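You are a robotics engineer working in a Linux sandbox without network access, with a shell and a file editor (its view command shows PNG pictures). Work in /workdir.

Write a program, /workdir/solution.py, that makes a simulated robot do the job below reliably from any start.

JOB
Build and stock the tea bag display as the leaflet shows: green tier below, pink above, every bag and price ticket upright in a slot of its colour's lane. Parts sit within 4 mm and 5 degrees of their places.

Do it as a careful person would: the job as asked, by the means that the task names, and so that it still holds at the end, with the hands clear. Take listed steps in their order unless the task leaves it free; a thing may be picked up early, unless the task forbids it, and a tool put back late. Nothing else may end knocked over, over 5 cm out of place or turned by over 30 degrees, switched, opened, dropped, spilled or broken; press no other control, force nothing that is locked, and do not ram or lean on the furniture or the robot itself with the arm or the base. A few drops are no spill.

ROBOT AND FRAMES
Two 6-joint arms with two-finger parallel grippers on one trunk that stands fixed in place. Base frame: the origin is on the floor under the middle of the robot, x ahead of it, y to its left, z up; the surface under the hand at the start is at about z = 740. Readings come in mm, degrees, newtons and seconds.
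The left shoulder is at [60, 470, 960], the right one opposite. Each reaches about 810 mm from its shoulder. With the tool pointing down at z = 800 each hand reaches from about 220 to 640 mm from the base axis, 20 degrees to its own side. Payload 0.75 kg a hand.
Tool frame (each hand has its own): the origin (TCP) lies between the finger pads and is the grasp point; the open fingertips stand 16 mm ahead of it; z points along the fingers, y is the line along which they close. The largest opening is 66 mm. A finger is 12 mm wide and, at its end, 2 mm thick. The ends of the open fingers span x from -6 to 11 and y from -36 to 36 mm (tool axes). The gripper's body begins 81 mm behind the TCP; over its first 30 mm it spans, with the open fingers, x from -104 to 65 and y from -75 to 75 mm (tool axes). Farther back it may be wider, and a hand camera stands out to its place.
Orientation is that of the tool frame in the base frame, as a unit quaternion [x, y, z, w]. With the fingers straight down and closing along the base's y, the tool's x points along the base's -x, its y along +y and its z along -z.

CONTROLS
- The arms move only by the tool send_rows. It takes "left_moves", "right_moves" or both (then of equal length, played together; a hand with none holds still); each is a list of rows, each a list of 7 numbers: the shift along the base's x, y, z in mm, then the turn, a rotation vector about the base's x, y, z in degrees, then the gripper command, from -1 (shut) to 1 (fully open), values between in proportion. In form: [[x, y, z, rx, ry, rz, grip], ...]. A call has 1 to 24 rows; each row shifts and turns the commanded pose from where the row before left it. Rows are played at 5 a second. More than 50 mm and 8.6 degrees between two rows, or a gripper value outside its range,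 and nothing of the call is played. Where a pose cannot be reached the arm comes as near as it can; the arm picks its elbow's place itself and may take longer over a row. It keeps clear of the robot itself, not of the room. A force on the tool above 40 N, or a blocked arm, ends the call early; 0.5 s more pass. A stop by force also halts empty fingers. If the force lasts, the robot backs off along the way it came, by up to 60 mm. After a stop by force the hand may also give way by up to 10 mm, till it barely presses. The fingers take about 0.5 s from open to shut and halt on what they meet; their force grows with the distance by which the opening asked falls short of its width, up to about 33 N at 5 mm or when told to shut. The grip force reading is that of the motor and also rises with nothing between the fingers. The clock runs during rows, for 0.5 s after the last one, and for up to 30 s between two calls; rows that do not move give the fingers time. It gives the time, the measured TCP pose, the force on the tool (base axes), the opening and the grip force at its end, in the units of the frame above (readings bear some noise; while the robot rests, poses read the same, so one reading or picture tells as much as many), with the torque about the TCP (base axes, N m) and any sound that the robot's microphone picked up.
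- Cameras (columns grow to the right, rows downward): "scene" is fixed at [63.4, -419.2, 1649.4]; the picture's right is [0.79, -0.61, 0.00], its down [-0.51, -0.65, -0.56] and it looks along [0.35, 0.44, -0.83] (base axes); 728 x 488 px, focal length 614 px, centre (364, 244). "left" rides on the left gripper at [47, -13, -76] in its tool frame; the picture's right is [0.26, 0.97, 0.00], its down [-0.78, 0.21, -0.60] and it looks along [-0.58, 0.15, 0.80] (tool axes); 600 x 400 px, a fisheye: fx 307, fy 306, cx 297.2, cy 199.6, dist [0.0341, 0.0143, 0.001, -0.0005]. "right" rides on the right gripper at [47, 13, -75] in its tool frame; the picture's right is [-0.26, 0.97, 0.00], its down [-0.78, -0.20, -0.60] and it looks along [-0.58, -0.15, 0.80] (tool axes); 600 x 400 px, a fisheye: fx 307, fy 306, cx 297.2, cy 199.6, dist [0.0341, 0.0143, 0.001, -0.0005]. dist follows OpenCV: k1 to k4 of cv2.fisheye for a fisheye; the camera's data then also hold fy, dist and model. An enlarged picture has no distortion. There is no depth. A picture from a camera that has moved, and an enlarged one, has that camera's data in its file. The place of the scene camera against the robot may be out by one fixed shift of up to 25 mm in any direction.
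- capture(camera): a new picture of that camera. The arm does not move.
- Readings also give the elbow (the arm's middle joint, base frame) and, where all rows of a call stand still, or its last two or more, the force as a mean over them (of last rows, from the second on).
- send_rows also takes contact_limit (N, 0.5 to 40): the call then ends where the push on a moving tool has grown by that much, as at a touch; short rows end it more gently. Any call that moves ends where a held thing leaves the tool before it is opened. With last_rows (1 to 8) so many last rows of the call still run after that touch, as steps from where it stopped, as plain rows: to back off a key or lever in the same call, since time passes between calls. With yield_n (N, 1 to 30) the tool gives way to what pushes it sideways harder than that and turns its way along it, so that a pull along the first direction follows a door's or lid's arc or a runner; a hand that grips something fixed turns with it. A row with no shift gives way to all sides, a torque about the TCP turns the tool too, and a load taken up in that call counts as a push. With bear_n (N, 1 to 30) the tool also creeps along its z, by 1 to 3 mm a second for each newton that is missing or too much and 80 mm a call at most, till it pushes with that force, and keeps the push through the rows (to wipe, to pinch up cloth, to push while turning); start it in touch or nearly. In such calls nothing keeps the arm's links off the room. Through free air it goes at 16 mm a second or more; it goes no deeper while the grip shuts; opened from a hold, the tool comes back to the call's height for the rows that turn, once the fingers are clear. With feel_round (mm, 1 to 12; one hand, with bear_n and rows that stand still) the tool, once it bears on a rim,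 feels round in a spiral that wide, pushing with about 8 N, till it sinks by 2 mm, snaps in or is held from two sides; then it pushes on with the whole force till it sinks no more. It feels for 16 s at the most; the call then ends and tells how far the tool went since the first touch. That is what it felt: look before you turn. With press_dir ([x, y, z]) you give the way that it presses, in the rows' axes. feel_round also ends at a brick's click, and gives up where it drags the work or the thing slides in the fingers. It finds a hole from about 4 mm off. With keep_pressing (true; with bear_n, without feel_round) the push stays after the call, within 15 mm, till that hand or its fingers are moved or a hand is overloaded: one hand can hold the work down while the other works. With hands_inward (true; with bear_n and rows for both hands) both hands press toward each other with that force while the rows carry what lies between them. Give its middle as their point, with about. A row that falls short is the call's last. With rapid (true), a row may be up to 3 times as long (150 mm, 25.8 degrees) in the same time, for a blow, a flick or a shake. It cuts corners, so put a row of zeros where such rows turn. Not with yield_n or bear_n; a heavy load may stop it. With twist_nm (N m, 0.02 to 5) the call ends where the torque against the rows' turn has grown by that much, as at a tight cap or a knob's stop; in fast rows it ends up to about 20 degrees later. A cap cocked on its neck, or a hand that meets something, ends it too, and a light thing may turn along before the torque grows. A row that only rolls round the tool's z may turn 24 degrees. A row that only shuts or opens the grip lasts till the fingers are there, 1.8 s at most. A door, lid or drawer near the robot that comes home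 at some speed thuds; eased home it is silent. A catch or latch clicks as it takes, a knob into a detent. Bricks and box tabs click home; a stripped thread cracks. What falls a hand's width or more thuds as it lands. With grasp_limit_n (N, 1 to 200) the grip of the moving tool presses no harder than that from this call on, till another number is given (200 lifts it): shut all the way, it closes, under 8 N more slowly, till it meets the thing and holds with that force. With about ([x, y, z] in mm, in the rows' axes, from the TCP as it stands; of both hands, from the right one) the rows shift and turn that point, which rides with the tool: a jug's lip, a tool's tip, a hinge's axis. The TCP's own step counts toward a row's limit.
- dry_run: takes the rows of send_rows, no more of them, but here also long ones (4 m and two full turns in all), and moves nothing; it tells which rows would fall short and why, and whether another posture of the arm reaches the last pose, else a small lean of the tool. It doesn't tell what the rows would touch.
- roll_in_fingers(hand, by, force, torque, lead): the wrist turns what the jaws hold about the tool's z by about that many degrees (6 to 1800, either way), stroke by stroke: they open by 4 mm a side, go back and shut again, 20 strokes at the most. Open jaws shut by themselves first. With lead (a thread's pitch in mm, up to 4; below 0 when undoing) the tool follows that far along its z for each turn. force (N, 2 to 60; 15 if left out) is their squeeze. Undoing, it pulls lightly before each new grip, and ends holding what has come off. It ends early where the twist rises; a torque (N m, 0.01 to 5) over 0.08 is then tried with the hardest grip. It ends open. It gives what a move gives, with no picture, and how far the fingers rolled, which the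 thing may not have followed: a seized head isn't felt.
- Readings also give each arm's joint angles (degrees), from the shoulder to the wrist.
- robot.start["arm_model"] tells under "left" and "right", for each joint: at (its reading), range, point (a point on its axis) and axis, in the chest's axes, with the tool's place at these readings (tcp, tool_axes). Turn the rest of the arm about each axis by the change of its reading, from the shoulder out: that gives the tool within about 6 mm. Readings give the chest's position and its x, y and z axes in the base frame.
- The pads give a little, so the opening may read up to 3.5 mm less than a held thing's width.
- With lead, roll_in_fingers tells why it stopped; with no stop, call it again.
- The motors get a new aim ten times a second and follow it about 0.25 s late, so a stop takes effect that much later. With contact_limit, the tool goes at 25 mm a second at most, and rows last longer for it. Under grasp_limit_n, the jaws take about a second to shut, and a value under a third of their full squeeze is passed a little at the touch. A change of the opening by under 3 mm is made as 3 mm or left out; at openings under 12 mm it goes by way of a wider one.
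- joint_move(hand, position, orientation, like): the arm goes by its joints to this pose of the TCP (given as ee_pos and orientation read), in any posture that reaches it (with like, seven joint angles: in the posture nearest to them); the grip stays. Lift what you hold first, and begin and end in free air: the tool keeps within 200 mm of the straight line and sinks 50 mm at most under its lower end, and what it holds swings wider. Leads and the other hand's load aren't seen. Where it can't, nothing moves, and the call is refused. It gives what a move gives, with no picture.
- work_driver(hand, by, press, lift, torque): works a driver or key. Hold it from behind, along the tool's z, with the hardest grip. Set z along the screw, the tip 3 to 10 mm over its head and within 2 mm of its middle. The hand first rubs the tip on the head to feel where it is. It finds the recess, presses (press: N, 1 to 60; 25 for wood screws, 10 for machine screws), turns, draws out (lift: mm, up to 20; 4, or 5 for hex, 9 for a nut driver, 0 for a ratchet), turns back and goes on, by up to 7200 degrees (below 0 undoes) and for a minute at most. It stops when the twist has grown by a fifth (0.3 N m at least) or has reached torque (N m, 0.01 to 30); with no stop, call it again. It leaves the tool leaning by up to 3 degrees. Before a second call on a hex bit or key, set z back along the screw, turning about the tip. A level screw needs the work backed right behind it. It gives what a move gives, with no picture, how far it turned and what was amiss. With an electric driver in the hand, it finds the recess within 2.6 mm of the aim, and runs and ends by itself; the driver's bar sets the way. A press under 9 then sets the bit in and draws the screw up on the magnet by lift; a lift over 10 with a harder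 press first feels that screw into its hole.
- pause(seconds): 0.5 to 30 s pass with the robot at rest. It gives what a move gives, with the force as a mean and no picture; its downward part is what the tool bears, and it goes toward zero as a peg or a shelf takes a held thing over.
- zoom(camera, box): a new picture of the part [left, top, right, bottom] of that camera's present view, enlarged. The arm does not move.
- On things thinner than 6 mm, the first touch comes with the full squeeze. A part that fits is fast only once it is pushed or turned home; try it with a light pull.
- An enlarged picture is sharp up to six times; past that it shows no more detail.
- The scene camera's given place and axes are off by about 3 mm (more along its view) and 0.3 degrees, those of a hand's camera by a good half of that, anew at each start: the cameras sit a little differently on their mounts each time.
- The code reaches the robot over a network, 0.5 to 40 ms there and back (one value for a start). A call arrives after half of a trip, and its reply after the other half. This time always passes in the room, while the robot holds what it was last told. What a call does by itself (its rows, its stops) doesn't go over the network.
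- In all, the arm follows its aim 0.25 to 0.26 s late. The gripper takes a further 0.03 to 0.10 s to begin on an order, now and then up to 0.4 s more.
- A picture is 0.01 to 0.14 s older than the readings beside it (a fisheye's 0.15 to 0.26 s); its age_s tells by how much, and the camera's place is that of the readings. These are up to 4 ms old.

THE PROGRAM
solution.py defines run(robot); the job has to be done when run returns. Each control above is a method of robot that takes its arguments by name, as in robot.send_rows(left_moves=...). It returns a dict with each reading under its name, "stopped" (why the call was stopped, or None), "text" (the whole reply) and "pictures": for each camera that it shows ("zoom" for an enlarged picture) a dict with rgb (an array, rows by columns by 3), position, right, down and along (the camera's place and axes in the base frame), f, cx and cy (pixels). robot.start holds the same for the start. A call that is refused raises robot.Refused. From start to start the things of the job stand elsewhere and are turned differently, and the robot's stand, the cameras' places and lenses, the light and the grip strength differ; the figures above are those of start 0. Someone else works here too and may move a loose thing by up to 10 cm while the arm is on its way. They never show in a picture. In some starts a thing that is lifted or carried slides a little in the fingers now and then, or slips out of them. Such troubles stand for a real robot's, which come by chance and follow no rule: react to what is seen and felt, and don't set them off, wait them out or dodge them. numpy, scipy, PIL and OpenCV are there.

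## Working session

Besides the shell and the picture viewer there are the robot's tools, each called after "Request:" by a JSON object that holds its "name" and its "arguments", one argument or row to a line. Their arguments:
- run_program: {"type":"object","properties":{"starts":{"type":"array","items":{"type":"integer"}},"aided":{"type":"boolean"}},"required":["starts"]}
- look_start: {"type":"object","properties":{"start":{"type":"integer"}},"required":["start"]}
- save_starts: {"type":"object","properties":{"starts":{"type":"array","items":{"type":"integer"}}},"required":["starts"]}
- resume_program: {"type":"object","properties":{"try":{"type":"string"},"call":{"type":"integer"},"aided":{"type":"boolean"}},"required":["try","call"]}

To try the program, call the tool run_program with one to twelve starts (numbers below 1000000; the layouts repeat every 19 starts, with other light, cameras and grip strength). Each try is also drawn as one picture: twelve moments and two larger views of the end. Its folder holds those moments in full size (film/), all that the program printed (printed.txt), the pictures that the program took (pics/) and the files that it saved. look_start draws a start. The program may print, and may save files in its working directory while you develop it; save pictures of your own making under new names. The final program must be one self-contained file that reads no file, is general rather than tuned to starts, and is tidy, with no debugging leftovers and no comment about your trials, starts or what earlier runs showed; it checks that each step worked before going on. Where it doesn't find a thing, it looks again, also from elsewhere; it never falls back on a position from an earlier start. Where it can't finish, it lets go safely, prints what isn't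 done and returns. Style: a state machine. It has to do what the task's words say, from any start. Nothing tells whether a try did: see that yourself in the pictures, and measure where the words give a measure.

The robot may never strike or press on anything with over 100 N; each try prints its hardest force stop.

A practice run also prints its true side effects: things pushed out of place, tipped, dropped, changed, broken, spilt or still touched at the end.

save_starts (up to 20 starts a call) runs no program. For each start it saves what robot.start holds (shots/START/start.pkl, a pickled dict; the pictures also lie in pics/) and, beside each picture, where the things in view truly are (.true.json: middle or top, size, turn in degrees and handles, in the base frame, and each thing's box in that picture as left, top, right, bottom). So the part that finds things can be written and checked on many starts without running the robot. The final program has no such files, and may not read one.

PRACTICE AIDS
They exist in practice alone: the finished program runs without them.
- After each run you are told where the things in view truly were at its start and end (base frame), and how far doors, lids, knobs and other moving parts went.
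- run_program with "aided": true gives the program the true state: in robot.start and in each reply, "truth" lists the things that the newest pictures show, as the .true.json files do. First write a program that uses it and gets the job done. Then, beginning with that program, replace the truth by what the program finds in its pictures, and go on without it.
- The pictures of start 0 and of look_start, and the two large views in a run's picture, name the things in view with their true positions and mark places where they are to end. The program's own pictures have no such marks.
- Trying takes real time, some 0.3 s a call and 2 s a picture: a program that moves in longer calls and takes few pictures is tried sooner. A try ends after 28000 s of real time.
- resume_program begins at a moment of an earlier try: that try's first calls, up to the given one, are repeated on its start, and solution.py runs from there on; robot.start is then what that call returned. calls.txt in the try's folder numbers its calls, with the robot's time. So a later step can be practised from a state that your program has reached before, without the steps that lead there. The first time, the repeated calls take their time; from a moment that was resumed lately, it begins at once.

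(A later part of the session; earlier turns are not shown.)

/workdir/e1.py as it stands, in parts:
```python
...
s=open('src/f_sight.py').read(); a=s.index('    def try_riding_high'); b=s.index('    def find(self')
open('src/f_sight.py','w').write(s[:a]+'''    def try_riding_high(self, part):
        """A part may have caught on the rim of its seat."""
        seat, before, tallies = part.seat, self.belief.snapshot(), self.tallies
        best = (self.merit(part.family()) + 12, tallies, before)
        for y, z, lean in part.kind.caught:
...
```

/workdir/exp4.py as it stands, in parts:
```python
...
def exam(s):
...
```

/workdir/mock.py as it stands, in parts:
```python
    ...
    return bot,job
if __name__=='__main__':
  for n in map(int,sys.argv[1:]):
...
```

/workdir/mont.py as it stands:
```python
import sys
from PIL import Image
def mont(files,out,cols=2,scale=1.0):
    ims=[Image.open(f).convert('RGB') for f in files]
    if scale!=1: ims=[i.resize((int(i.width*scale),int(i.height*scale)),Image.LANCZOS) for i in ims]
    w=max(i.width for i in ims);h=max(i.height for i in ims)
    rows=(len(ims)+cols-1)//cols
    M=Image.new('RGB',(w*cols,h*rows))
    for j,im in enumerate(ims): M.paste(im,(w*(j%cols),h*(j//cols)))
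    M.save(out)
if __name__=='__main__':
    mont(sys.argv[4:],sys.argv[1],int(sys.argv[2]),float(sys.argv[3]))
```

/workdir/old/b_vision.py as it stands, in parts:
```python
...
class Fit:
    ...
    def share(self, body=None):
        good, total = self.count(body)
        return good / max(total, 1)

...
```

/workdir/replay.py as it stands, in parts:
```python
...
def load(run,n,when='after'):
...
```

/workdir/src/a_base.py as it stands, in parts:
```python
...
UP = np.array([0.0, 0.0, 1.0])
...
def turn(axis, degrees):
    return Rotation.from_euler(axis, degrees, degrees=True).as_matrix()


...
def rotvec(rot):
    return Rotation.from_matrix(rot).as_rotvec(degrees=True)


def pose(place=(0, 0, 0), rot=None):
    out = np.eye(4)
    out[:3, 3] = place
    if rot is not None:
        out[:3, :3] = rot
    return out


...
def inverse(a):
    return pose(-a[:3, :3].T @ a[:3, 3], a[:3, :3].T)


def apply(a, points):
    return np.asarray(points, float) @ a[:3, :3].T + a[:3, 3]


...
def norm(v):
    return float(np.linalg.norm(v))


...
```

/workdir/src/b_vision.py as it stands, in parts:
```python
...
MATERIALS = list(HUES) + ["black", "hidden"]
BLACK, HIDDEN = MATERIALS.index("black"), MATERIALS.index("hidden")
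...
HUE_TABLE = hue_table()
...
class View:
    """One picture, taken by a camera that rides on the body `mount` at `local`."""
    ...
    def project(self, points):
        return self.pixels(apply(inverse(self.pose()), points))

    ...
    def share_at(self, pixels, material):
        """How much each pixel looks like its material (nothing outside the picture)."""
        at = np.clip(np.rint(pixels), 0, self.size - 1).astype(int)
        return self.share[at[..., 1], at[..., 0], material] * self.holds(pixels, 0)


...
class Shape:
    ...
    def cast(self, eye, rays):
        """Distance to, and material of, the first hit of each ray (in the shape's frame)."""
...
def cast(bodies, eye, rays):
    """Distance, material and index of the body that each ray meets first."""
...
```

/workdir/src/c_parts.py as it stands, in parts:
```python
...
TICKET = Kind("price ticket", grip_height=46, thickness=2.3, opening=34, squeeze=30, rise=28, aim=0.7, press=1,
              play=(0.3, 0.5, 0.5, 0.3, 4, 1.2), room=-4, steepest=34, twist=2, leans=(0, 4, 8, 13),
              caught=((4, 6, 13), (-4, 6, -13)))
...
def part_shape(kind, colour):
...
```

Request:
{"name": "run_program", "arguments": {
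  "starts": [1,2,3,4,5,6]
}}

```text
start 1: the program ran to its end; ended at 551 s after 320 calls; force stops 0; side effects: none; picture: runs/029_start1/film.png
truly, at the start (base frame, mm): green rack tier middle [531.0, -35.0, 761.0], turned -85.0 degrees; pink rack tier middle [352.0, -31.0, 761.0], turned -90.0 degrees; yellow-tagged tea bag middle [325.0, 200.0, 799.0], turned -86.0 degrees; red-tagged tea bag middle [371.0, 204.0, 799.0], turned -86.0 degrees; blue-tagged tea bag middle [417.0, 207.0, 799.0], turned -86.0 degrees; blue-tagged tea bag middle [463.0, 211.0, 799.0], turned -86.0 degrees; yellow-tagged tea bag middle [509.0, 214.0, 799.0], turned -86.0 degrees; red-tagged tea bag middle [555.0, 218.0, 799.0], turned -86.0 degrees; red-tagged tea bag middle [348.0, -289.0, 799.0], turned -89.0 degrees; blue-tagged tea bag middle [394.0, -288.0, 799.0], turned -89.0 degrees; yellow-tagged tea bag middle [440.0, -287.0, 799.0], turned -89.0 degrees; red-tagged tea bag middle [486.0, -286.0, 799.0], turned -89.0 degrees; yellow-tagged tea bag middle [532.0, -285.0, 799.0], turned -89.0 degrees; blue-tagged tea bag middle [578.0, -284.0, 799.0], turned -89.0 degrees; rack post middle [564.0, -415.0, 815.0], turned -99.0 degrees; rack post middle [612.0, -422.0, 815.0], turned -99.0 degrees
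truly, at the end (base frame, mm): green rack tier middle [531.0, -35.0, 761.0], turned -85.0 degrees; pink rack tier middle [352.0, -31.0, 761.0], turned -90.0 degrees; yellow-tagged tea bag middle [325.0, 200.0, 799.0], turned -86.0 degrees; red-tagged tea bag middle [371.0, 204.0, 799.0], turned -86.0 degrees; blue-tagged tea bag middle [417.0, 207.0, 799.0], turned -86.0 degrees; blue-tagged tea bag middle [463.0, 211.0, 799.0], turned -86.0 degrees; yellow-tagged tea bag middle [509.0, 214.0, 799.0], turned -86.0 degrees; red-tagged tea bag middle [555.0, 218.0, 799.0], turned -86.0 degrees; red-tagged tea bag middle [348.0, -289.0, 799.0], turned -89.0 degrees; blue-tagged tea bag middle [394.0, -288.0, 799.0], turned -89.0 degrees; yellow-tagged tea bag middle [440.0, -287.0, 799.0], turned -89.0 degrees; red-tagged tea bag middle [486.0, -286.0, 799.0], turned -89.0 degrees; yellow-tagged tea bag middle [532.0, -285.0, 799.0], turned -89.0 degrees; blue-tagged tea bag middle [578.0, -284.0, 799.0], turned -89.0 degrees; rack post middle [564.0, -415.0, 815.0], turned -99.0 degrees; rack post middle [612.0, -422.0, 815.0], turned -99.0 degrees
Setback: the ticket stand is not where it was
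The ticket stand was not found.
Not done: green tier's bags (0 of 6 in place); posts (0 of 4 in place); pink tier on the posts (0 of 1 in place); pink tier's bags (0 of 6 in place); price tickets (0 of 3 in place)

start 2: the program ran to its end; ended at 354 s after 214 calls; force stops 0; side effects: none; picture: runs/029_start2/film.png
truly, at the start (base frame, mm): green rack tier middle [538.0, -13.0, 761.0], turned -87.0 degrees; pink rack tier middle [362.0, -2.0, 761.0], turned -86.0 degrees; yellow-tagged tea bag middle [333.0, 260.0, 799.0], turned -93.0 degrees; red-tagged tea bag middle [379.0, 257.0, 799.0], turned -93.0 degrees; blue-tagged tea bag middle [425.0, 255.0, 799.0], turned -93.0 degrees; blue-tagged tea bag middle [471.0, 253.0, 799.0], turned -93.0 degrees; yellow-tagged tea bag middle [517.0, 251.0, 799.0], turned -93.0 degrees; red-tagged tea bag middle [563.0, 249.0, 799.0], turned -93.0 degrees; red-tagged tea bag middle [361.0, -252.0, 799.0], turned -88.0 degrees; blue-tagged tea bag middle [407.0, -251.0, 799.0], turned -88.0 degrees; yellow-tagged tea bag middle [453.0, -249.0, 799.0], turned -88.0 degrees; red-tagged tea bag middle [499.0, -248.0, 799.0], turned -88.0 degrees; yellow-tagged tea bag middle [545.0, -246.0, 799.0], turned -88.0 degrees; blue-tagged tea bag middle [591.0, -245.0, 799.0], turned -88.0 degrees; rack post middle [441.0, -345.0, 815.0], turned -89.0 degrees; rack post middle [489.0, -345.0, 815.0], turned -89.0 degrees
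truly, at the end (base frame, mm): green rack tier middle [538.0, -13.0, 761.0], turned -87.0 degrees; pink rack tier middle [362.0, -2.0, 761.0], turned -86.0 degrees; yellow-tagged tea bag middle [333.0, 260.0, 799.0], turned -93.0 degrees; red-tagged tea bag middle [379.0, 257.0, 799.0], turned -93.0 degrees; blue-tagged tea bag middle [425.0, 255.0, 799.0], turned -93.0 degrees; blue-tagged tea bag middle [471.0, 253.0, 799.0], turned -93.0 degrees; yellow-tagged tea bag middle [517.0, 251.0, 799.0], turned -93.0 degrees; red-tagged tea bag middle [563.0, 249.0, 799.0], turned -93.0 degrees; red-tagged tea bag middle [361.0, -252.0, 799.0], turned -88.0 degrees; blue-tagged tea bag middle [407.0, -251.0, 799.0], turned -88.0 degrees; yellow-tagged tea bag middle [453.0, -249.0, 799.0], turned -88.0 degrees; red-tagged tea bag middle [499.0, -248.0, 799.0], turned -88.0 degrees; yellow-tagged tea bag middle [545.0, -246.0, 799.0], turned -88.0 degrees; blue-tagged tea bag middle [591.0, -245.0, 799.0], turned -88.0 degrees; rack post middle [441.0, -345.0, 815.0], turned -89.0 degrees; rack post middle [489.0, -345.0, 815.0], turned -89.0 degrees
Setback: the ticket stand is not where it was
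The ticket stand was not found.
Not done: green tier's bags (0 of 6 in place); posts (0 of 4 in place); pink tier on the posts (0 of 1 in place); pink tier's bags (0 of 6 in place); price tickets (0 of 3 in place)

start 3: the program ran to its end; ended at 578 s after 339 calls; force stops 0; side effects: none; picture: runs/029_start3/film.png
truly, at the start (base frame, mm): green rack tier middle [570.0, -67.0, 761.0], turned -89.0 degrees; pink rack tier middle [409.0, -41.0, 761.0], turned -92.0 degrees; yellow-tagged tea bag middle [391.0, 195.0, 799.0], turned -87.0 degrees; red-tagged tea bag middle [437.0, 198.0, 799.0], turned -87.0 degrees; blue-tagged tea bag middle [483.0, 200.0, 799.0], turned -87.0 degrees; blue-tagged tea bag middle [529.0, 203.0, 799.0], turned -87.0 degrees; yellow-tagged tea bag middle [575.0, 205.0, 799.0], turned -87.0 degrees; red-tagged tea bag middle [621.0, 208.0, 799.0], turned -87.0 degrees; red-tagged tea bag middle [375.0, -300.0, 799.0], turned -89.0 degrees; blue-tagged tea bag middle [421.0, -299.0, 799.0], turned -89.0 degrees; yellow-tagged tea bag middle [467.0, -297.0, 799.0], turned -89.0 degrees; red-tagged tea bag middle [513.0, -296.0, 799.0], turned -89.0 degrees; yellow-tagged tea bag middle [559.0, -295.0, 799.0], turned -89.0 degrees; blue-tagged tea bag middle [605.0, -294.0, 799.0], turned -89.0 degrees; rack post middle [592.0, -436.0, 815.0], turned -98.0 degrees; rack post middle [640.0, -442.0, 815.0], turned -98.0 degrees
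truly, at the end (base frame, mm): green rack tier middle [570.0, -67.0, 761.0], turned -89.0 degrees; pink rack tier middle [409.0, -41.0, 761.0], turned -92.0 degrees; yellow-tagged tea bag middle [391.0, 195.0, 799.0], turned -87.0 degrees; red-tagged tea bag middle [437.0, 198.0, 799.0], turned -87.0 degrees; blue-tagged tea bag middle [483.0, 200.0, 799.0], turned -87.0 degrees; blue-tagged tea bag middle [529.0, 203.0, 799.0], turned -87.0 degrees; yellow-tagged tea bag middle [575.0, 205.0, 799.0], turned -87.0 degrees; red-tagged tea bag middle [621.0, 208.0, 799.0], turned -87.0 degrees; red-tagged tea bag middle [375.0, -300.0, 799.0], turned -89.0 degrees; blue-tagged tea bag middle [421.0, -299.0, 799.0], turned -89.0 degrees; yellow-tagged tea bag middle [467.0, -297.0, 799.0], turned -89.0 degrees; red-tagged tea bag middle [513.0, -296.0, 799.0], turned -89.0 degrees; yellow-tagged tea bag middle [559.0, -295.0, 799.0], turned -89.0 degrees; blue-tagged tea bag middle [605.0, -294.0, 799.0], turned -89.0 degrees; rack post middle [592.0, -436.0, 815.0], turned -98.0 degrees; rack post middle [640.0, -442.0, 815.0], turned -98.0 degrees
Setback: the yellow price ticket does not go in
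Not done: green tier's bags (0 of 6 in place); posts (0 of 4 in place); pink tier on the posts (0 of 1 in place); pink tier's bags (0 of 6 in place); price tickets (0 of 3 in place)

start 4: the program ran to its end; ended at 306 s after 188 calls; force stops 0; side effects: none; picture: runs/029_start4/film.png
truly, at the start (base frame, mm): green rack tier middle [535.0, -50.0, 761.0], turned -90.0 degrees; pink rack tier middle [376.0, -46.0, 761.0], turned -90.0 degrees; yellow-tagged tea bag middle [324.0, 211.0, 799.0], turned -97.0 degrees; red-tagged tea bag middle [370.0, 205.0, 799.0], turned -97.0 degrees; blue-tagged tea bag middle [416.0, 200.0, 799.0], turned -97.0 degrees; blue-tagged tea bag middle [461.0, 195.0, 799.0], turned -97.0 degrees; yellow-tagged tea bag middle [507.0, 189.0, 799.0], turned -97.0 degrees; red-tagged tea bag middle [553.0, 184.0, 799.0], turned -97.0 degrees; red-tagged tea bag middle [309.0, -273.0, 799.0], turned -91.0 degrees; blue-tagged tea bag middle [355.0, -273.0, 799.0], turned -91.0 degrees; yellow-tagged tea bag middle [401.0, -274.0, 799.0], turned -91.0 degrees; red-tagged tea bag middle [447.0, -275.0, 799.0], turned -91.0 degrees; yellow-tagged tea bag middle [493.0, -276.0, 799.0], turned -91.0 degrees; blue-tagged tea bag middle [539.0, -277.0, 799.0], turned -91.0 degrees; rack post middle [369.0, -384.0, 815.0], turned -112.0 degrees; rack post middle [414.0, -402.0, 815.0], turned -112.0 degrees
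truly, at the end (base frame, mm): green rack tier middle [535.0, -50.0, 761.0], turned -90.0 degrees; pink rack tier middle [376.0, -46.0, 761.0], turned -90.0 degrees; yellow-tagged tea bag middle [324.0, 211.0, 799.0], turned -97.0 degrees; red-tagged tea bag middle [370.0, 205.0, 799.0], turned -97.0 degrees; blue-tagged tea bag middle [416.0, 200.0, 799.0], turned -97.0 degrees; blue-tagged tea bag middle [461.0, 195.0, 799.0], turned -97.0 degrees; yellow-tagged tea bag middle [507.0, 189.0, 799.0], turned -97.0 degrees; red-tagged tea bag middle [553.0, 184.0, 799.0], turned -97.0 degrees; red-tagged tea bag middle [309.0, -273.0, 799.0], turned -91.0 degrees; blue-tagged tea bag middle [355.0, -273.0, 799.0], turned -91.0 degrees; yellow-tagged tea bag middle [401.0, -274.0, 799.0], turned -91.0 degrees; red-tagged tea bag middle [447.0, -275.0, 799.0], turned -91.0 degrees; yellow-tagged tea bag middle [493.0, -276.0, 799.0], turned -91.0 degrees; blue-tagged tea bag middle [539.0, -277.0, 799.0], turned -91.0 degrees; rack post middle [369.0, -384.0, 815.0], turned -112.0 degrees; rack post middle [414.0, -402.0, 815.0], turned -112.0 degrees
Setback: the ticket stand is not where it was
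The ticket stand was not found.
Not done: green tier's bags (0 of 6 in place); posts (0 of 4 in place); pink tier on the posts (0 of 1 in place); pink tier's bags (0 of 6 in place); price tickets (0 of 3 in place)

start 5: the program ran to its end; ended at 416 s after 245 calls; force stops 0; side effects: none; picture: runs/029_start5/film.png
truly, at the start (base frame, mm): green rack tier middle [535.0, 50.0, 761.0], turned -90.0 degrees; pink rack tier middle [380.0, 49.0, 761.0], turned -90.0 degrees; yellow-tagged tea bag middle [313.0, 313.0, 799.0], turned -93.0 degrees; red-tagged tea bag middle [359.0, 311.0, 799.0], turned -93.0 degrees; blue-tagged tea bag middle [405.0, 308.0, 799.0], turned -93.0 degrees; blue-tagged tea bag middle [451.0, 306.0, 799.0], turned -93.0 degrees; yellow-tagged tea bag middle [497.0, 303.0, 799.0], turned -93.0 degrees; red-tagged tea bag middle [543.0, 300.0, 799.0], turned -93.0 degrees; red-tagged tea bag middle [309.0, -191.0, 799.0], turned -87.0 degrees; blue-tagged tea bag middle [355.0, -188.0, 799.0], turned -87.0 degrees; yellow-tagged tea bag middle [401.0, -186.0, 799.0], turned -87.0 degrees; red-tagged tea bag middle [447.0, -183.0, 799.0], turned -87.0 degrees; yellow-tagged tea bag middle [493.0, -181.0, 799.0], turned -87.0 degrees; blue-tagged tea bag middle [539.0, -178.0, 799.0], turned -87.0 degrees; rack post middle [486.0, -332.0, 815.0], turned -83.0 degrees; rack post middle [533.0, -327.0, 815.0], turned -83.0 degrees
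truly, at the end (base frame, mm): green rack tier middle [535.0, 50.0, 761.0], turned -90.0 degrees; pink rack tier middle [380.0, 49.0, 761.0], turned -90.0 degrees; yellow-tagged tea bag middle [313.0, 313.0, 799.0], turned -93.0 degrees; red-tagged tea bag middle [359.0, 311.0, 799.0], turned -93.0 degrees; blue-tagged tea bag middle [405.0, 308.0, 799.0], turned -93.0 degrees; blue-tagged tea bag middle [451.0, 306.0, 799.0], turned -93.0 degrees; yellow-tagged tea bag middle [497.0, 303.0, 799.0], turned -93.0 degrees; red-tagged tea bag middle [543.0, 300.0, 799.0], turned -93.0 degrees; red-tagged tea bag middle [309.0, -191.0, 799.0], turned -87.0 degrees; blue-tagged tea bag middle [355.0, -188.0, 799.0], turned -87.0 degrees; yellow-tagged tea bag middle [401.0, -186.0, 799.0], turned -87.0 degrees; red-tagged tea bag middle [447.0, -183.0, 799.0], turned -87.0 degrees; yellow-tagged tea bag middle [493.0, -181.0, 799.0], turned -87.0 degrees; blue-tagged tea bag middle [539.0, -178.0, 799.0], turned -87.0 degrees; rack post middle [486.0, -332.0, 815.0], turned -83.0 degrees; rack post middle [533.0, -327.0, 815.0], turned -83.0 degrees
Not done: green tier's bags (0 of 6 in place); posts (0 of 4 in place); pink tier on the posts (0 of 1 in place); pink tier's bags (0 of 6 in place); price tickets (0 of 3 in place)

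start 6: the program ran to its end; ended at 251 s after 149 calls; force stops 0; side effects: none; picture: runs/029_start6/film.png
truly, at the start (base frame, mm): green rack tier middle [530.0, -40.0, 761.0], turned -93.0 degrees; pink rack tier middle [360.0, -30.0, 761.0], turned -93.0 degrees; yellow-tagged tea bag middle [403.0, 197.0, 799.0], turned -87.0 degrees; red-tagged tea bag middle [449.0, 200.0, 799.0], turned -87.0 degrees; blue-tagged tea bag middle [495.0, 203.0, 799.0], turned -87.0 degrees; blue-tagged tea bag middle [541.0, 206.0, 799.0], turned -87.0 degrees; yellow-tagged tea bag middle [587.0, 208.0, 799.0], turned -87.0 degrees; red-tagged tea bag middle [633.0, 211.0, 799.0], turned -87.0 degrees; red-tagged tea bag middle [358.0, -293.0, 799.0], turned -92.0 degrees; blue-tagged tea bag middle [404.0, -295.0, 799.0], turned -92.0 degrees; yellow-tagged tea bag middle [450.0, -297.0, 799.0], turned -92.0 degrees; red-tagged tea bag middle [496.0, -298.0, 799.0], turned -92.0 degrees; yellow-tagged tea bag middle [542.0, -300.0, 799.0], turned -92.0 degrees; blue-tagged tea bag middle [588.0, -302.0, 799.0], turned -92.0 degrees; rack post middle [520.0, -394.0, 815.0], turned -84.0 degrees; rack post middle [568.0, -389.0, 815.0], turned -84.0 degrees
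truly, at the end (base frame, mm): green rack tier middle [530.0, -40.0, 761.0], turned -93.0 degrees; pink rack tier middle [360.0, -30.0, 761.0], turned -93.0 degrees; yellow-tagged tea bag middle [403.0, 197.0, 799.0], turned -87.0 degrees; red-tagged tea bag middle [449.0, 200.0, 799.0], turned -87.0 degrees; blue-tagged tea bag middle [495.0, 203.0, 799.0], turned -87.0 degrees; blue-tagged tea bag middle [541.0, 206.0, 799.0], turned -87.0 degrees; yellow-tagged tea bag middle [587.0, 208.0, 799.0], turned -87.0 degrees; red-tagged tea bag middle [633.0, 211.0, 799.0], turned -87.0 degrees; red-tagged tea bag middle [358.0, -293.0, 799.0], turned -92.0 degrees; blue-tagged tea bag middle [404.0, -295.0, 799.0], turned -92.0 degrees; yellow-tagged tea bag middle [450.0, -297.0, 799.0], turned -92.0 degrees; red-tagged tea bag middle [496.0, -298.0, 799.0], turned -92.0 degrees; yellow-tagged tea bag middle [542.0, -300.0, 799.0], turned -92.0 degrees; blue-tagged tea bag middle [588.0, -302.0, 799.0], turned -92.0 degrees; rack post middle [520.0, -394.0, 815.0], turned -84.0 degrees; rack post middle [568.0, -389.0, 815.0], turned -84.0 degrees
Setback: the fingers missed the red price ticket
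Not done: green tier's bags (0 of 6 in place); posts (0 of 4 in place); pink tier on the posts (0 of 1 in place); pink tier's bags (0 of 6 in place); price tickets (0 of 3 in place)
```

```bash
cd /workdir && for s in 1 2 4; do d=runs/029_start$s; n=$(grep -n "not where it was" $d/log.txt | head -1 | cut -d: -f1); echo == $s; head -n $n $d/log.txt | grep -E "look|judge|^!|unjam|skip|opening" | tail -n 11 | cut -c1-230; done; grep -E "look|judge|^!|unjam|skip|opening" runs/029_start6/log.txt | tail -n 14 | cut -c1-200
```

```text
== 1
   look 28 c176 0.2s hand [ 0.1 -0.1  0.1 -0.2  0.  -0.1] all [126 167] part [23 28] inhand [ 0.1  0.   0.6  0.  -0.1  0.1] sd [0.6 0.9 0.9] BAD blue price ticket[ 4 17]
  unjam c180
   look 29 c182 0.1s hand [-0.  -0.3 -0.2 -0.2  0.1 -0. ] all [144 170] part [22 27] inhand [ 0.1  0.   0.6  0.2 -0.1  0.1] sd [0.6 0.9 1. ] BAD blue price ticket[ 6 17]
  unjam c187
   look 30 c189 0.1s hand [-0.  -0.2 -0.1 -0.1  0.  -0.1] all [143 169] part [24 27] inhand [ 0.1 -0.1  0.5  0.3 -0.1  0.1] sd [0.6 0.9 1.1] BAD blue price ticket[ 5 16]
   look 31 c195 0.1s hand [ 0.1 -0.1  0.2 -0.2  0.  -0.2] all [112 141] part [ 9 12] seat [ 1.4 -0.  -0.   0.   1.6 -0. ] BAD blue price ticket[ 2 13]
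   judge red price ticket [ 0.2 -0.  -0.   0.   2.1  0.7] [25 29] err 1.0 2.2 
   look 32 c198 0.1s hand [ 0.1 -0.3  0.7 -0.3  0.1  0.1] all [127 154] part [ 0 14] seat [-1.  -1.2 -0.7  0.  -1.4  1.7] BAD blue price ticket[ 0 14]
   opening 1.9 26.2
   look 33 c211 0.3s hand [ 0.3 -0.4 -0.4 -0.2 -0.1  0. ] all [106 184] part [25 29] inhand [-0.1  1.6 -0.4  0.3 -0.1  0.1] sd [0.4 0.4 0.5] BAD red price ticket[ 9 34] yellow price ticket[ 0 47]
!Trouble('the ticket stand is not where it was')
== 2
   look 18 c86 0.1s hand [-0.1  0.   0.4 -0.  -0.1 -0.1] all [113 176] part [19 58] inhand [ 0.   0.5  1.1  0.2 -0.1 -0. ] sd [0.8 2.  1.5] BAD yellow price ticket[19 58]
  unjam c89
   look 19 c91 0.1s hand [-0.   0.   0.3  0.  -0.1 -0.1] all [152 177] part [39 57] inhand [ 0.   0.7  0.7 -0.6 -0.1 -0. ] sd [0.5 1.2 1.2] 
  unjam c97
   look 20 c99 0.1s hand [-0.1  0.   0.3 -0.  -0.1  0. ] all [142 175] part [35 56] inhand [ 0.   0.7  1.2 -0.4 -0.1 -0. ] sd [0.5 1.1 1.2] 
   look 21 c106 0.1s hand [ 0.1  0.1  0.1 -0.  -0.1 -0.1] all [135 153] part [28 40] seat [-0.7  0.   0.   0.  -0.8  0.7] 
   judge yellow price ticket [-3.9 -0.4 -0.1 -0.   4.3  1.9] [36 39] err 2.3 4.7 REDO
   look 22 c109 0.1s hand [ 0.3  0.  -0.  -0.1 -0.1 -0.1] all [136 149] part [32 37] seat [-0.   0.1 -0.  -0.  -0.  -0. ] 
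   opening 1.8 32.6
   look 23 c124 0.3s hand [-0.1  0.1 -0.   0.  -0.1 -0. ] all [ 95 179] part [21 37] inhand [ 0.1 -0.4  2.5 -0.  -0.   0. ] sd [0.3 0.5 0.5] BAD blue price ticket[ 6 21] red price ticket[21 37] yellow price ticket[10 62]
!Trouble('the ticket stand is not where it was')
== 4
  unjam c60
   look 12 c62 0.1s hand [-0.   0.   0.  -0.   0.1  0. ] all [ 85 137] part [25 35] inhand [ 0.   0.5  1.3 -0.1 -0.1 -0. ] sd [0.3 1.1 0.9] BAD red price ticket[ 0 28]
  unjam c69
   look 13 c71 0.2s hand [ 0.   0.2  0.2 -0.1 -0.1  0.1] all [ 89 136] part [30 38] inhand [ 0.   0.6  1.3 -0.5 -0.2 -0.1] sd [0.3 1.1 1.1] BAD red price ticket[ 0 26]
   look 14 c77 0.2s hand [-1.6 -0.6  2.4  0.1  0.2  0.4] all [ 83 129] part [23 30] inhand [ 0.   0.7  1.5 -0.3 -0.2 -0.1] sd [0.3 1.  1. ] BAD blue price ticket[21 45]
  unjam c82
   look 15 c84 0.2s hand [-0.6  0.   1.9 -0.1  0.3  0.2] all [ 88 126] part [25 30] inhand [ 0.   0.8  1.8 -0.6 -0.2 -0.1] sd [0.3 1.1 1.2] BAD red price ticket[16 30]
  unjam c87
   look 16 c89 0.2s hand [-2.2 -1.3  0.2 -0.   0.  -0.2] all [106 131] part [27 32] inhand [-0.   0.8  2.3 -0.9 -0.2 -0.1] sd [0.3 1.  1.2] 
   look 17 c94 0.3s hand [-1.4 -0.7  1.6  0.   0.1  0.3] all [ 77 128] part [24 33] inhand [-0.   0.9  2.4 -0.9 -0.2 -0.1] sd [0.3 0.9 1.1] BAD red price ticket[ 2 28]
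!Trouble('the ticket stand is not where it was')
   opening 1.8 28.1
   look 17 c100 0.2s hand [-3.5 -0.7  4.5 -0.3  0.7 -0.2] all [51 92] part [19 26] inhand [ 0.1 -0.1 -1.5  0.2 -0.1  0. ] sd [0.3 0.5 0.5] BAD red price ticket[ 0 26]
  unjam c103
   look 18 c105 0.1s hand [-0.3 -0.1  0.4  0.  -0.   0. ] all [60 94] part [27 28] inhand [ 0.1 -1.2 -1.7 -0.3 -0.1 -0. ] sd [0.3 0.7 0.8] BAD red price ticket[ 0 26]
   look 19 c108 0.1s hand [-0.1  0.1  0.1 -0.1  0.1  0. ] all [ 66 105] part [31 34] inhand [ 0.1 -1.2 -1.7 -0.3 -0.2 -0.1] sd [0.3 0.6 0.8] BAD red price ticket[ 0 28]
   look 20 c113 0.2s hand [-1.8 -0.9  3.6 -0.3  0.5 -0.2] all [61 89] part [31 35] seat [-1.1 -0.  -0.   0.  -1.3  0.4] BAD red price ticket[ 6 27]
   judge yellow price ticket [-0.3 -1.4  0.   0.  -0.9  0.9] [34 35] err 1.6 1.2 
   look 21 c116 0.1s hand [-2.5 -0.3 -1.4  0.   0.2 -0.2] all [45 74] part [23 32] seat [ 0.5 -0.5 -0.4  0.  -0.3  1.3] BAD blue price ticket[ 1 17]
!Trouble('the fingers missed the red price ticket')
   look 22 c126 0.0s hand [-0.3 -0.5 -0.5 -0.1  0.1 -0. ] all [44 73] part [15 30] seat [ 0.8 -0.  -0.  -0.   0.2  0.1] BAD blue price ticket[15 30] red price ticket[ 2 15]
   opening 1.8 28.3
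   look 23 c139 0.1s hand [-0.5 -0.3 -0.4 -0.1  0.  -0. ] all [56 76] part [ 9 11] inhand [-0.   0.1  0.3 -0.1 -0.   0. ] sd [0.3 0.5 0.5] BAD red price ticket[ 6 23]
   look 24 c147 0.1s hand [ 0.4  0.1  0.5  0.  -0.1 -0. ] all [66 79] part [30 30] seat [-0.1 -0.  -0.   0.  -0.1  0.6] BAD red price ticket[ 5 18]
   judge blue price ticket [-0.  -0.1  0.   0.  -0.1  1.6] [31 31] err 0.1 1.6 
```

```bash
cd /workdir && python3 mont.py m.png 3 0.85 runs/029_start1/L028.jpg runs/029_start1/L032.jpg runs/029_start1/L033.jpg runs/029_start2/L021.jpg runs/029_start2/L023.jpg runs/029_start4/L012.jpg runs/029_start4/L015.jpg runs/029_start6/L017.jpg runs/029_start6/L021.jpg
```

```text
(no output)
```

View /workdir/m.png

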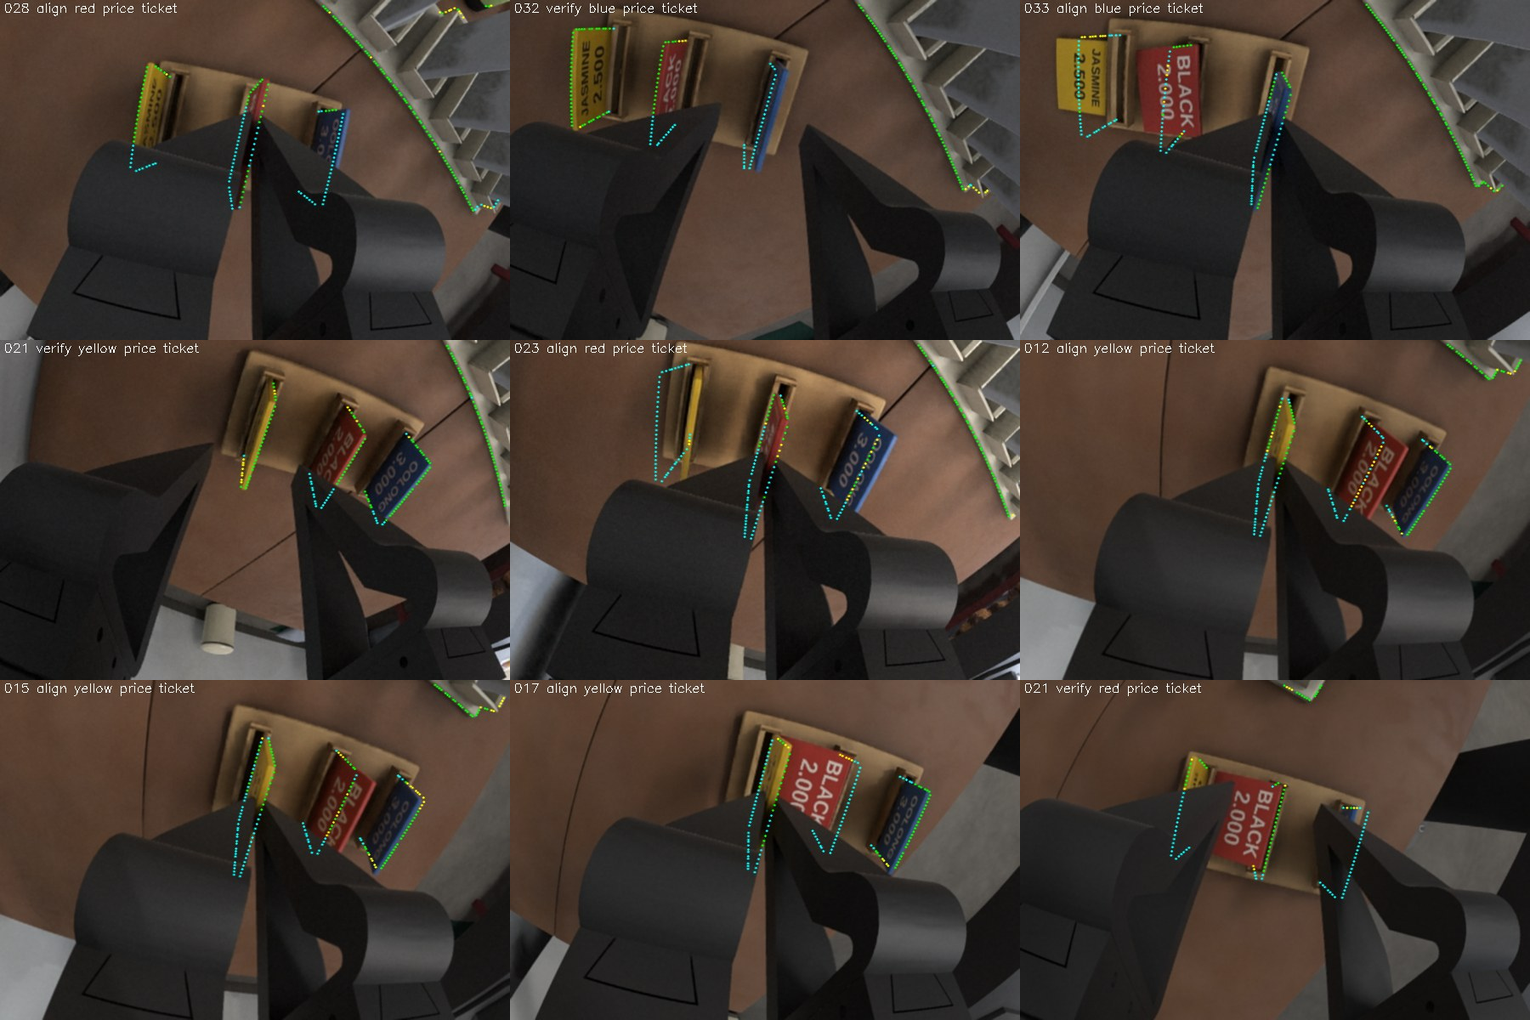

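```bash
cd /workdir && cat > t_ex.py <<'E'
from replay import *
import time
E=[dict(e,run=f[5:15]) for f in sorted(glob.glob('runs/029_*/exam.pkl')) for e in pickle.load(open(f,'rb'))]
class Mount:
    def __init__(s,p): s.p=p
    def world(s): return s.p
def mkview(e):
    v=View.__new__(View); v.mount,v.local=Mount(e['cam']),np.eye(4); v.focal,v.centre,v.dist=e['focal'],e['centre'],e['dist']
    v.image=e['image'].astype(np.float32); v.size=np.array(v.image.shape[1::-1]); v.light=e['light']
    v.share=np.zeros(v.image.shape[:2]+(9,),np.float32); v.share[...,MATERIALS.index(e['colour'])]=e['share'][...,0]; v.share[...,BLACK]=e['share'][...,1]
    return v
if __name__=='__main__' or True:
  if len(sys.argv)>1 and sys.argv[1]=='gal':
    ims=[]
    for e in E[:36]:
        im=np.clip(e['image'].astype(np.float32)*min(200/e['light'],1.6),0,255).astype(np.uint8)[55:160,275:335]
        sh=(e['share'][55:160,275:335,0].astype(np.float32)*255).astype(np.uint8); bl=(e['share'][55:160,275:335,1].astype(np.float32)*120).astype(np.uint8)
        im=np.hstack([im,np.dstack([sh,sh,np.maximum(sh,bl)])]); im=cv2.resize(im,None,fx=1.6,fy=1.6,interpolation=cv2.INTER_CUBIC)
        cv2.putText(im,f"{e['run'][-1]} t{e['tilt']} h{e['gh']}",(4,14),0,.5,(255,255,255)); ims.append(im)
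    ims+=[ims[0]*0]*(-len(ims)%8)
    cv2.imwrite('m.png',np.vstack([np.hstack(ims[i:i+8]) for i in range(0,len(ims),8)])[...,::-1]); print(len(E))
E
./py t_ex.py gal; grep -h -A3 "TASK.*ticket" runs/02[1-8]_*/log.txt | grep "look" | grep -o "seat \[.*" | tr -d '[]' | awk '{if ($6>2.5||$6<-2.5) print $6}' | tr '\n' ' '; echo; grep -h "BAD.*price ticket" runs/02[1-8]_*/log.txt | grep -v inhand | wc -l
```

```text
50
-7.1 -7.5 -7.7 -7.8 -7.8 -7.8 -7.8 -8. -7.8 -7.9 -7.9 -7.9 4.1 -8.5 
229
```

View /workdir/m.png

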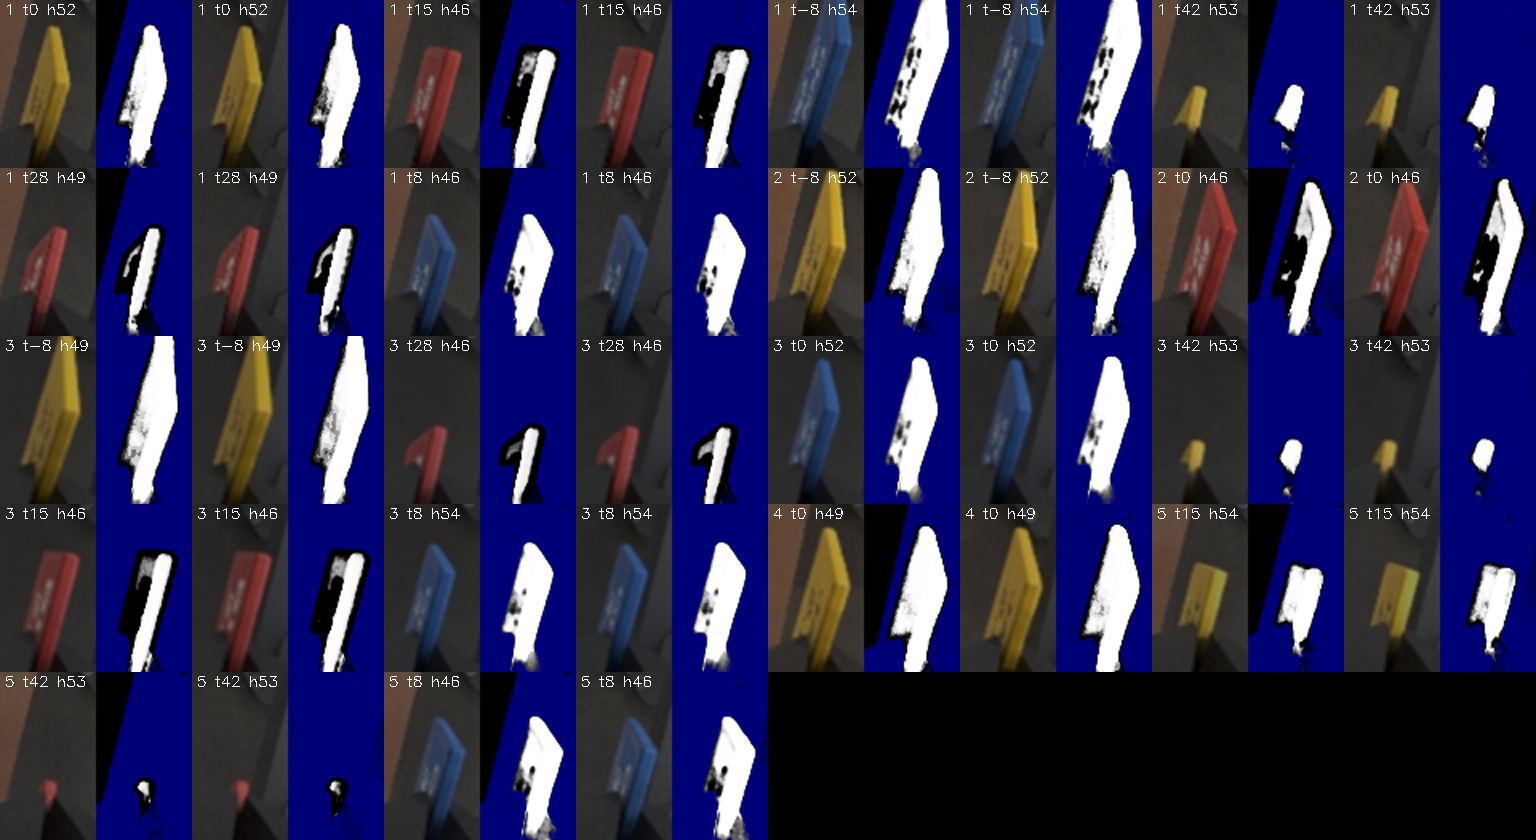

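```bash
cd /workdir && cat > t_ex2.py <<'E'
from t_ex import *
shape=part_shape(TICKET,'red')
def fit(e,mode,step=1):
    v=mkview(e); eye=v.pose()[:3,3]
    tip=v.project(np.array([11.,0,16])); px=np.rint(tip+np.mgrid[-30:30:step,-100:-6:step].reshape(2,-1).T).astype(int)
    im=v.image[px[:,1],px[:,0]]
    chroma=np.ptp(im,axis=1)
    if mode=='black': shown=0.5-v.share_at(px,BLACK)
    else:
        top=np.sort(chroma)[-30//step**2]; shown=np.clip(chroma/top/mode-1,-1,1)
    rays=v.rays(px)
    pivot=UP*36
    def place(s): return e['pose']@pose(pivot+(0,s[0],s[1]),spin3(s[2]))@pose(-pivot)
    def score(s):
        into=inverse(place(s))
        return shown[np.isfinite(shape.cast(apply(into,eye),rays@into[:3,:3].T)[0])].sum()
    best=np.zeros(3)
    for spans,steps in (((8,12,32),(2,4,4)),((2,4,4),(.5,1,1))):
        best=max((best+s for s in itertools.product(*(np.arange(-a,a+.1,b) for a,b in zip(spans,steps)))),key=score)
    return best,score(best),score(np.zeros(3)),np.maximum(shown,0).sum(),apply(inverse(e['pose'])@place(best),(0,0,0))
def spin3(a):
    c,s=np.cos(np.radians(a)),np.sin(np.radians(a)); return np.array([[1,0,0],[0,c,-s],[0,s,c]])
for mode in eval(sys.argv[1]):
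    R=[]
    for e in E[1::2]:
        t0=time.time(); b,s,s0,tot,foot=fit(e,mode); R.append(np.r_[b,foot[1]])
        if len(sys.argv)>2: print(e['run'][-1],e['colour'][0],e['tilt'],e['gh'],b,f'{s:.0f} {s0:.0f} of {tot:.0f} foot {foot[1]:.1f} {time.time()-t0:.1f}s')
    R=np.array(R); print(mode,'median',np.median(R,0),'mad',np.median(abs(R-np.median(R,0)),0)*1.5,'max',abs(R).max(0))
E
(./py t_ex2.py "['black',0.25]" > a.txt &); ./py t_ex2.py "[0.4]" v; sleep 50; cat a.txt
```

```text
1 y 0 52 [ 2. -4.  0.] 479 406 of 491 foot 2.0 0.9s
1 r 15 46 [0.5 2.  0. ] 456 439 of 472 foot 0.5 0.9s
1 b -8 54 [-1.  1.  1.] 498 483 of 581 foot -0.4 0.9s
1 y 42 53 [-2. -5. -7.] 71 64 of 73 foot -6.4 0.9s
1 r 28 49 [-0.5  0.  -2. ] 300 287 of 307 foot -1.8 0.9s
1 b 8 46 [0. 3. 0.] 341 323 of 345 foot -0.0 0.9s
2 y -8 52 [1. 0. 1.] 581 546 of 585 foot 1.6 0.9s
2 r 0 46 [-0.5 -2.   2. ] 524 512 of 544 foot 0.8 0.9s
3 y -8 49 [ 1. -2.  1.] 589 546 of 597 foot 1.6 0.9s
3 r 28 46 [-0.5 -2.  -1. ] 65 63 of 66 foot -1.1 0.9s
3 b 0 52 [ 0.  2. -1.] 356 351 of 397 foot -0.6 0.9s
3 y 42 53 [ -3.5  -4.  -19. ] 17 0 of 1046 foot -15.2 0.9s
3 r 15 46 [-2.  1.  1.] 399 321 of 419 foot -1.4 0.9s
3 b 8 54 [-2.  3.  0.] 352 268 of 367 foot -2.0 0.9s
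4 y 0 49 [-2.  7.  1.] 576 447 of 580 foot -1.4 0.9s
5 y 15 54 [1.5 8.  0. ] 417 288 of 418 foot 1.5 0.9s
5 r 42 53 [-10.   9. -36.] 504 0 of 2470 foot -31.2 0.9s
5 b 8 46 [-1.  1.  0.] 282 248 of 301 foot -1.0 0.9s
5 y 0 46 [-0.5  1.   0. ] 851 848 of 856 foot -0.5 0.9s
5 r 28 49 [-0.5 -1.  -2. ] 217 209 of 220 foot -1.8 0.9s
5 b -8 52 [ 1. 10. -7.] 338 279 of 466 foot -3.4 0.9s
6 y -8 53 [ 0.5 -1.   0. ] 731 715 of 738 foot 0.5 0.9s
6 r 0 46 [-0.5  0.   1. ] 438 435 of 453 foot 0.1 0.9s
6 y 8 46 [-2. -1. -1.] 727 612 of 732 foot -2.6 0.9s
6 b 15 49 [-0.5  2.   4. ] 171 167 of 179 foot 2.0 0.9s
0.4 median [-0.5   1.    0.   -0.63] mad [1.5  3.   1.5  1.69] max [10.   10.   36.   31.16]
black median [-1.  1.  0. -1.] mad [0.75 3.   1.5  2.06] max [10.  16.  30.  10.1]
0.25 median [-0.5  1.   0.  -1. ] mad [0.75 1.5  1.5  1.69] max [10.   16.   36.   31.16]
```

```bash
cd /workdir && cat > t_ex2.py <<'E'
from t_ex import *
shape=part_shape(TICKET,'red')
def shares(v):
    total = v.image.sum(2) + 1e-3
    index = np.clip(v.image[..., :2] / total[..., None] * 320 + 0.5, 0, 255).astype(int)
    share = HUE_TABLE[index[..., 0], index[..., 1]]
    lit = np.clip((total / v.light - 0.15) / 0.15, 0, 1)
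    v.share[...,:7]=share*lit[...,None]
def fit(e,mode,lam):
    v=mkview(e); shares(v); eye=v.pose()[:3,3]
    tip=v.project(np.array([11.,0,16])); px=np.rint(tip+np.mgrid[-30:30,-100:-6].reshape(2,-1).T).astype(int)
    im=v.image[px[:,1],px[:,0]]
    hue=v.share_at(px,MATERIALS.index(e['colour']))+v.share_at(px,MATERIALS.index('pink'))
    chroma=np.ptp(im,axis=1)*hue
    if mode=='hue': shown=2*hue-1
    else: top=np.sort(chroma)[-12]; shown=np.clip(chroma/top/mode-1,-1,1)
    rays=v.rays(px)
    pivot=UP*36
    def place(s): return e['pose']@pose(pivot+(0,s[0],s[1]),turn('x',s[2]))@pose(-pivot)
    def score(s):
        into=inverse(place(s))
        return shown[np.isfinite(shape.cast(apply(into,eye),rays@into[:3,:3].T)[0])].sum()-lam*norm(s/(4,5,10))**2
    best=np.zeros(3)
    for spans,steps in (((8,12,32),(2,4,4)),((2,4,4),(.5,1,1))):
        best=max((best+s for s in itertools.product(*(np.arange(-a,a+.1,b) for a,b in zip(spans,steps)))),key=score)
    return best,score(best),score(np.zeros(3)),np.maximum(shown,0).sum(),apply(inverse(e['pose'])@place(best),(0,0,0))
for mode,lam,off in eval(sys.argv[1]):
    R=[]
    for e in E[1::2]:
        if e['tilt']>40: continue
        d=pose(UP*36+(0,off[0],off[1]),turn('x',off[2]))@pose(-UP*36)
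        e2=dict(e,pose=e['pose']@inverse(d))
        t0=time.time(); b,s,s0,tot,foot=fit(e2,mode,lam)
        err=inverse(d)@pose(UP*36+(0,b[0],b[1]),turn('x',b[2]))@pose(-UP*36)
        R.append([err[1,3],err[2,3],rotvec(err[:3,:3])[0]])
    R=np.array(R); print(mode,lam,off,'foot y,z,ang: median',np.median(R,0),'80%',np.percentile(abs(R),80,axis=0),'max',abs(R).max(0),flush=True)
E
(./py t_ex2.py "[('hue',5,o) for o in ((0,0,0),(-3,-8,-17),(2,-6,12))]+[('hue',12,o) for o in ((0,0,0),(-3,-8,-17),(2,-6,12))]" > a.txt &); ./py t_ex2.py "[(m,5,o) for m in (.25,.4) for o in ((0,0,0),(-3,-8,-17),(2,-6,12))]"; sleep 8; cat a.txt
```

```text
0.25 5 (0, 0, 0) foot y,z,ang: median [-0.5  1.   0. ] 80% [1.5 2.8 1. ] max [2.5  9.01 2.  ]
0.25 5 (-3, -8, -17) foot y,z,ang: median [-0.42  1.84  0.  ] 80% [1.87 4.   1.  ] max [14.12  9.94 22.  ]
0.25 5 (2, -6, 12) foot y,z,ang: median [-0.56  1.96  0.  ] 80% [1.81 3.01 1.  ] max [2.85 9.91 2.  ]
0.4 5 (0, 0, 0) foot y,z,ang: median [0.   1.01 0.  ] 80% [1.87 2.8  1.  ] max [ 3.39 10.27  7.  ]
0.4 5 (-3, -8, -17) foot y,z,ang: median [0.34 3.   0.5 ] 80% [2.88 5.44 3.  ] max [14.12 13.21 22.  ]
0.4 5 (2, -6, 12) foot y,z,ang: median [-0.63  2.5   0.  ] 80% [1.72 4.1  1.  ] max [ 3.42 13.26  9.  ]
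hue 5 (0, 0, 0) foot y,z,ang: median [-1.  2.  0.] 80% [2.31 3.   1.  ] max [2.63 9.   3.  ]
hue 5 (-3, -8, -17) foot y,z,ang: median [-0.73  2.    0.  ] 80% [2.57 3.54 1.8 ] max [11.16  9.94 17.  ]
hue 5 (2, -6, 12) foot y,z,ang: median [-0.91  2.11  0.  ] 80% [2.36 3.01 1.8 ] max [2.85 9.91 3.  ]
hue 12 (0, 0, 0) foot y,z,ang: median [-1.  2.  0.] 80% [2.31 3.   1.  ] max [2.63 9.   3.  ]
hue 12 (-3, -8, -17) foot y,z,ang: median [-0.25  2.94  1.  ] 80% [2.06 4.24 1.  ] max [11.16 11.16 17.  ]
hue 12 (2, -6, 12) foot y,z,ang: median [-1.05  2.21  0.  ] 80% [2.31 3.54 1.  ] max [3.07 9.91 4.  ]
```

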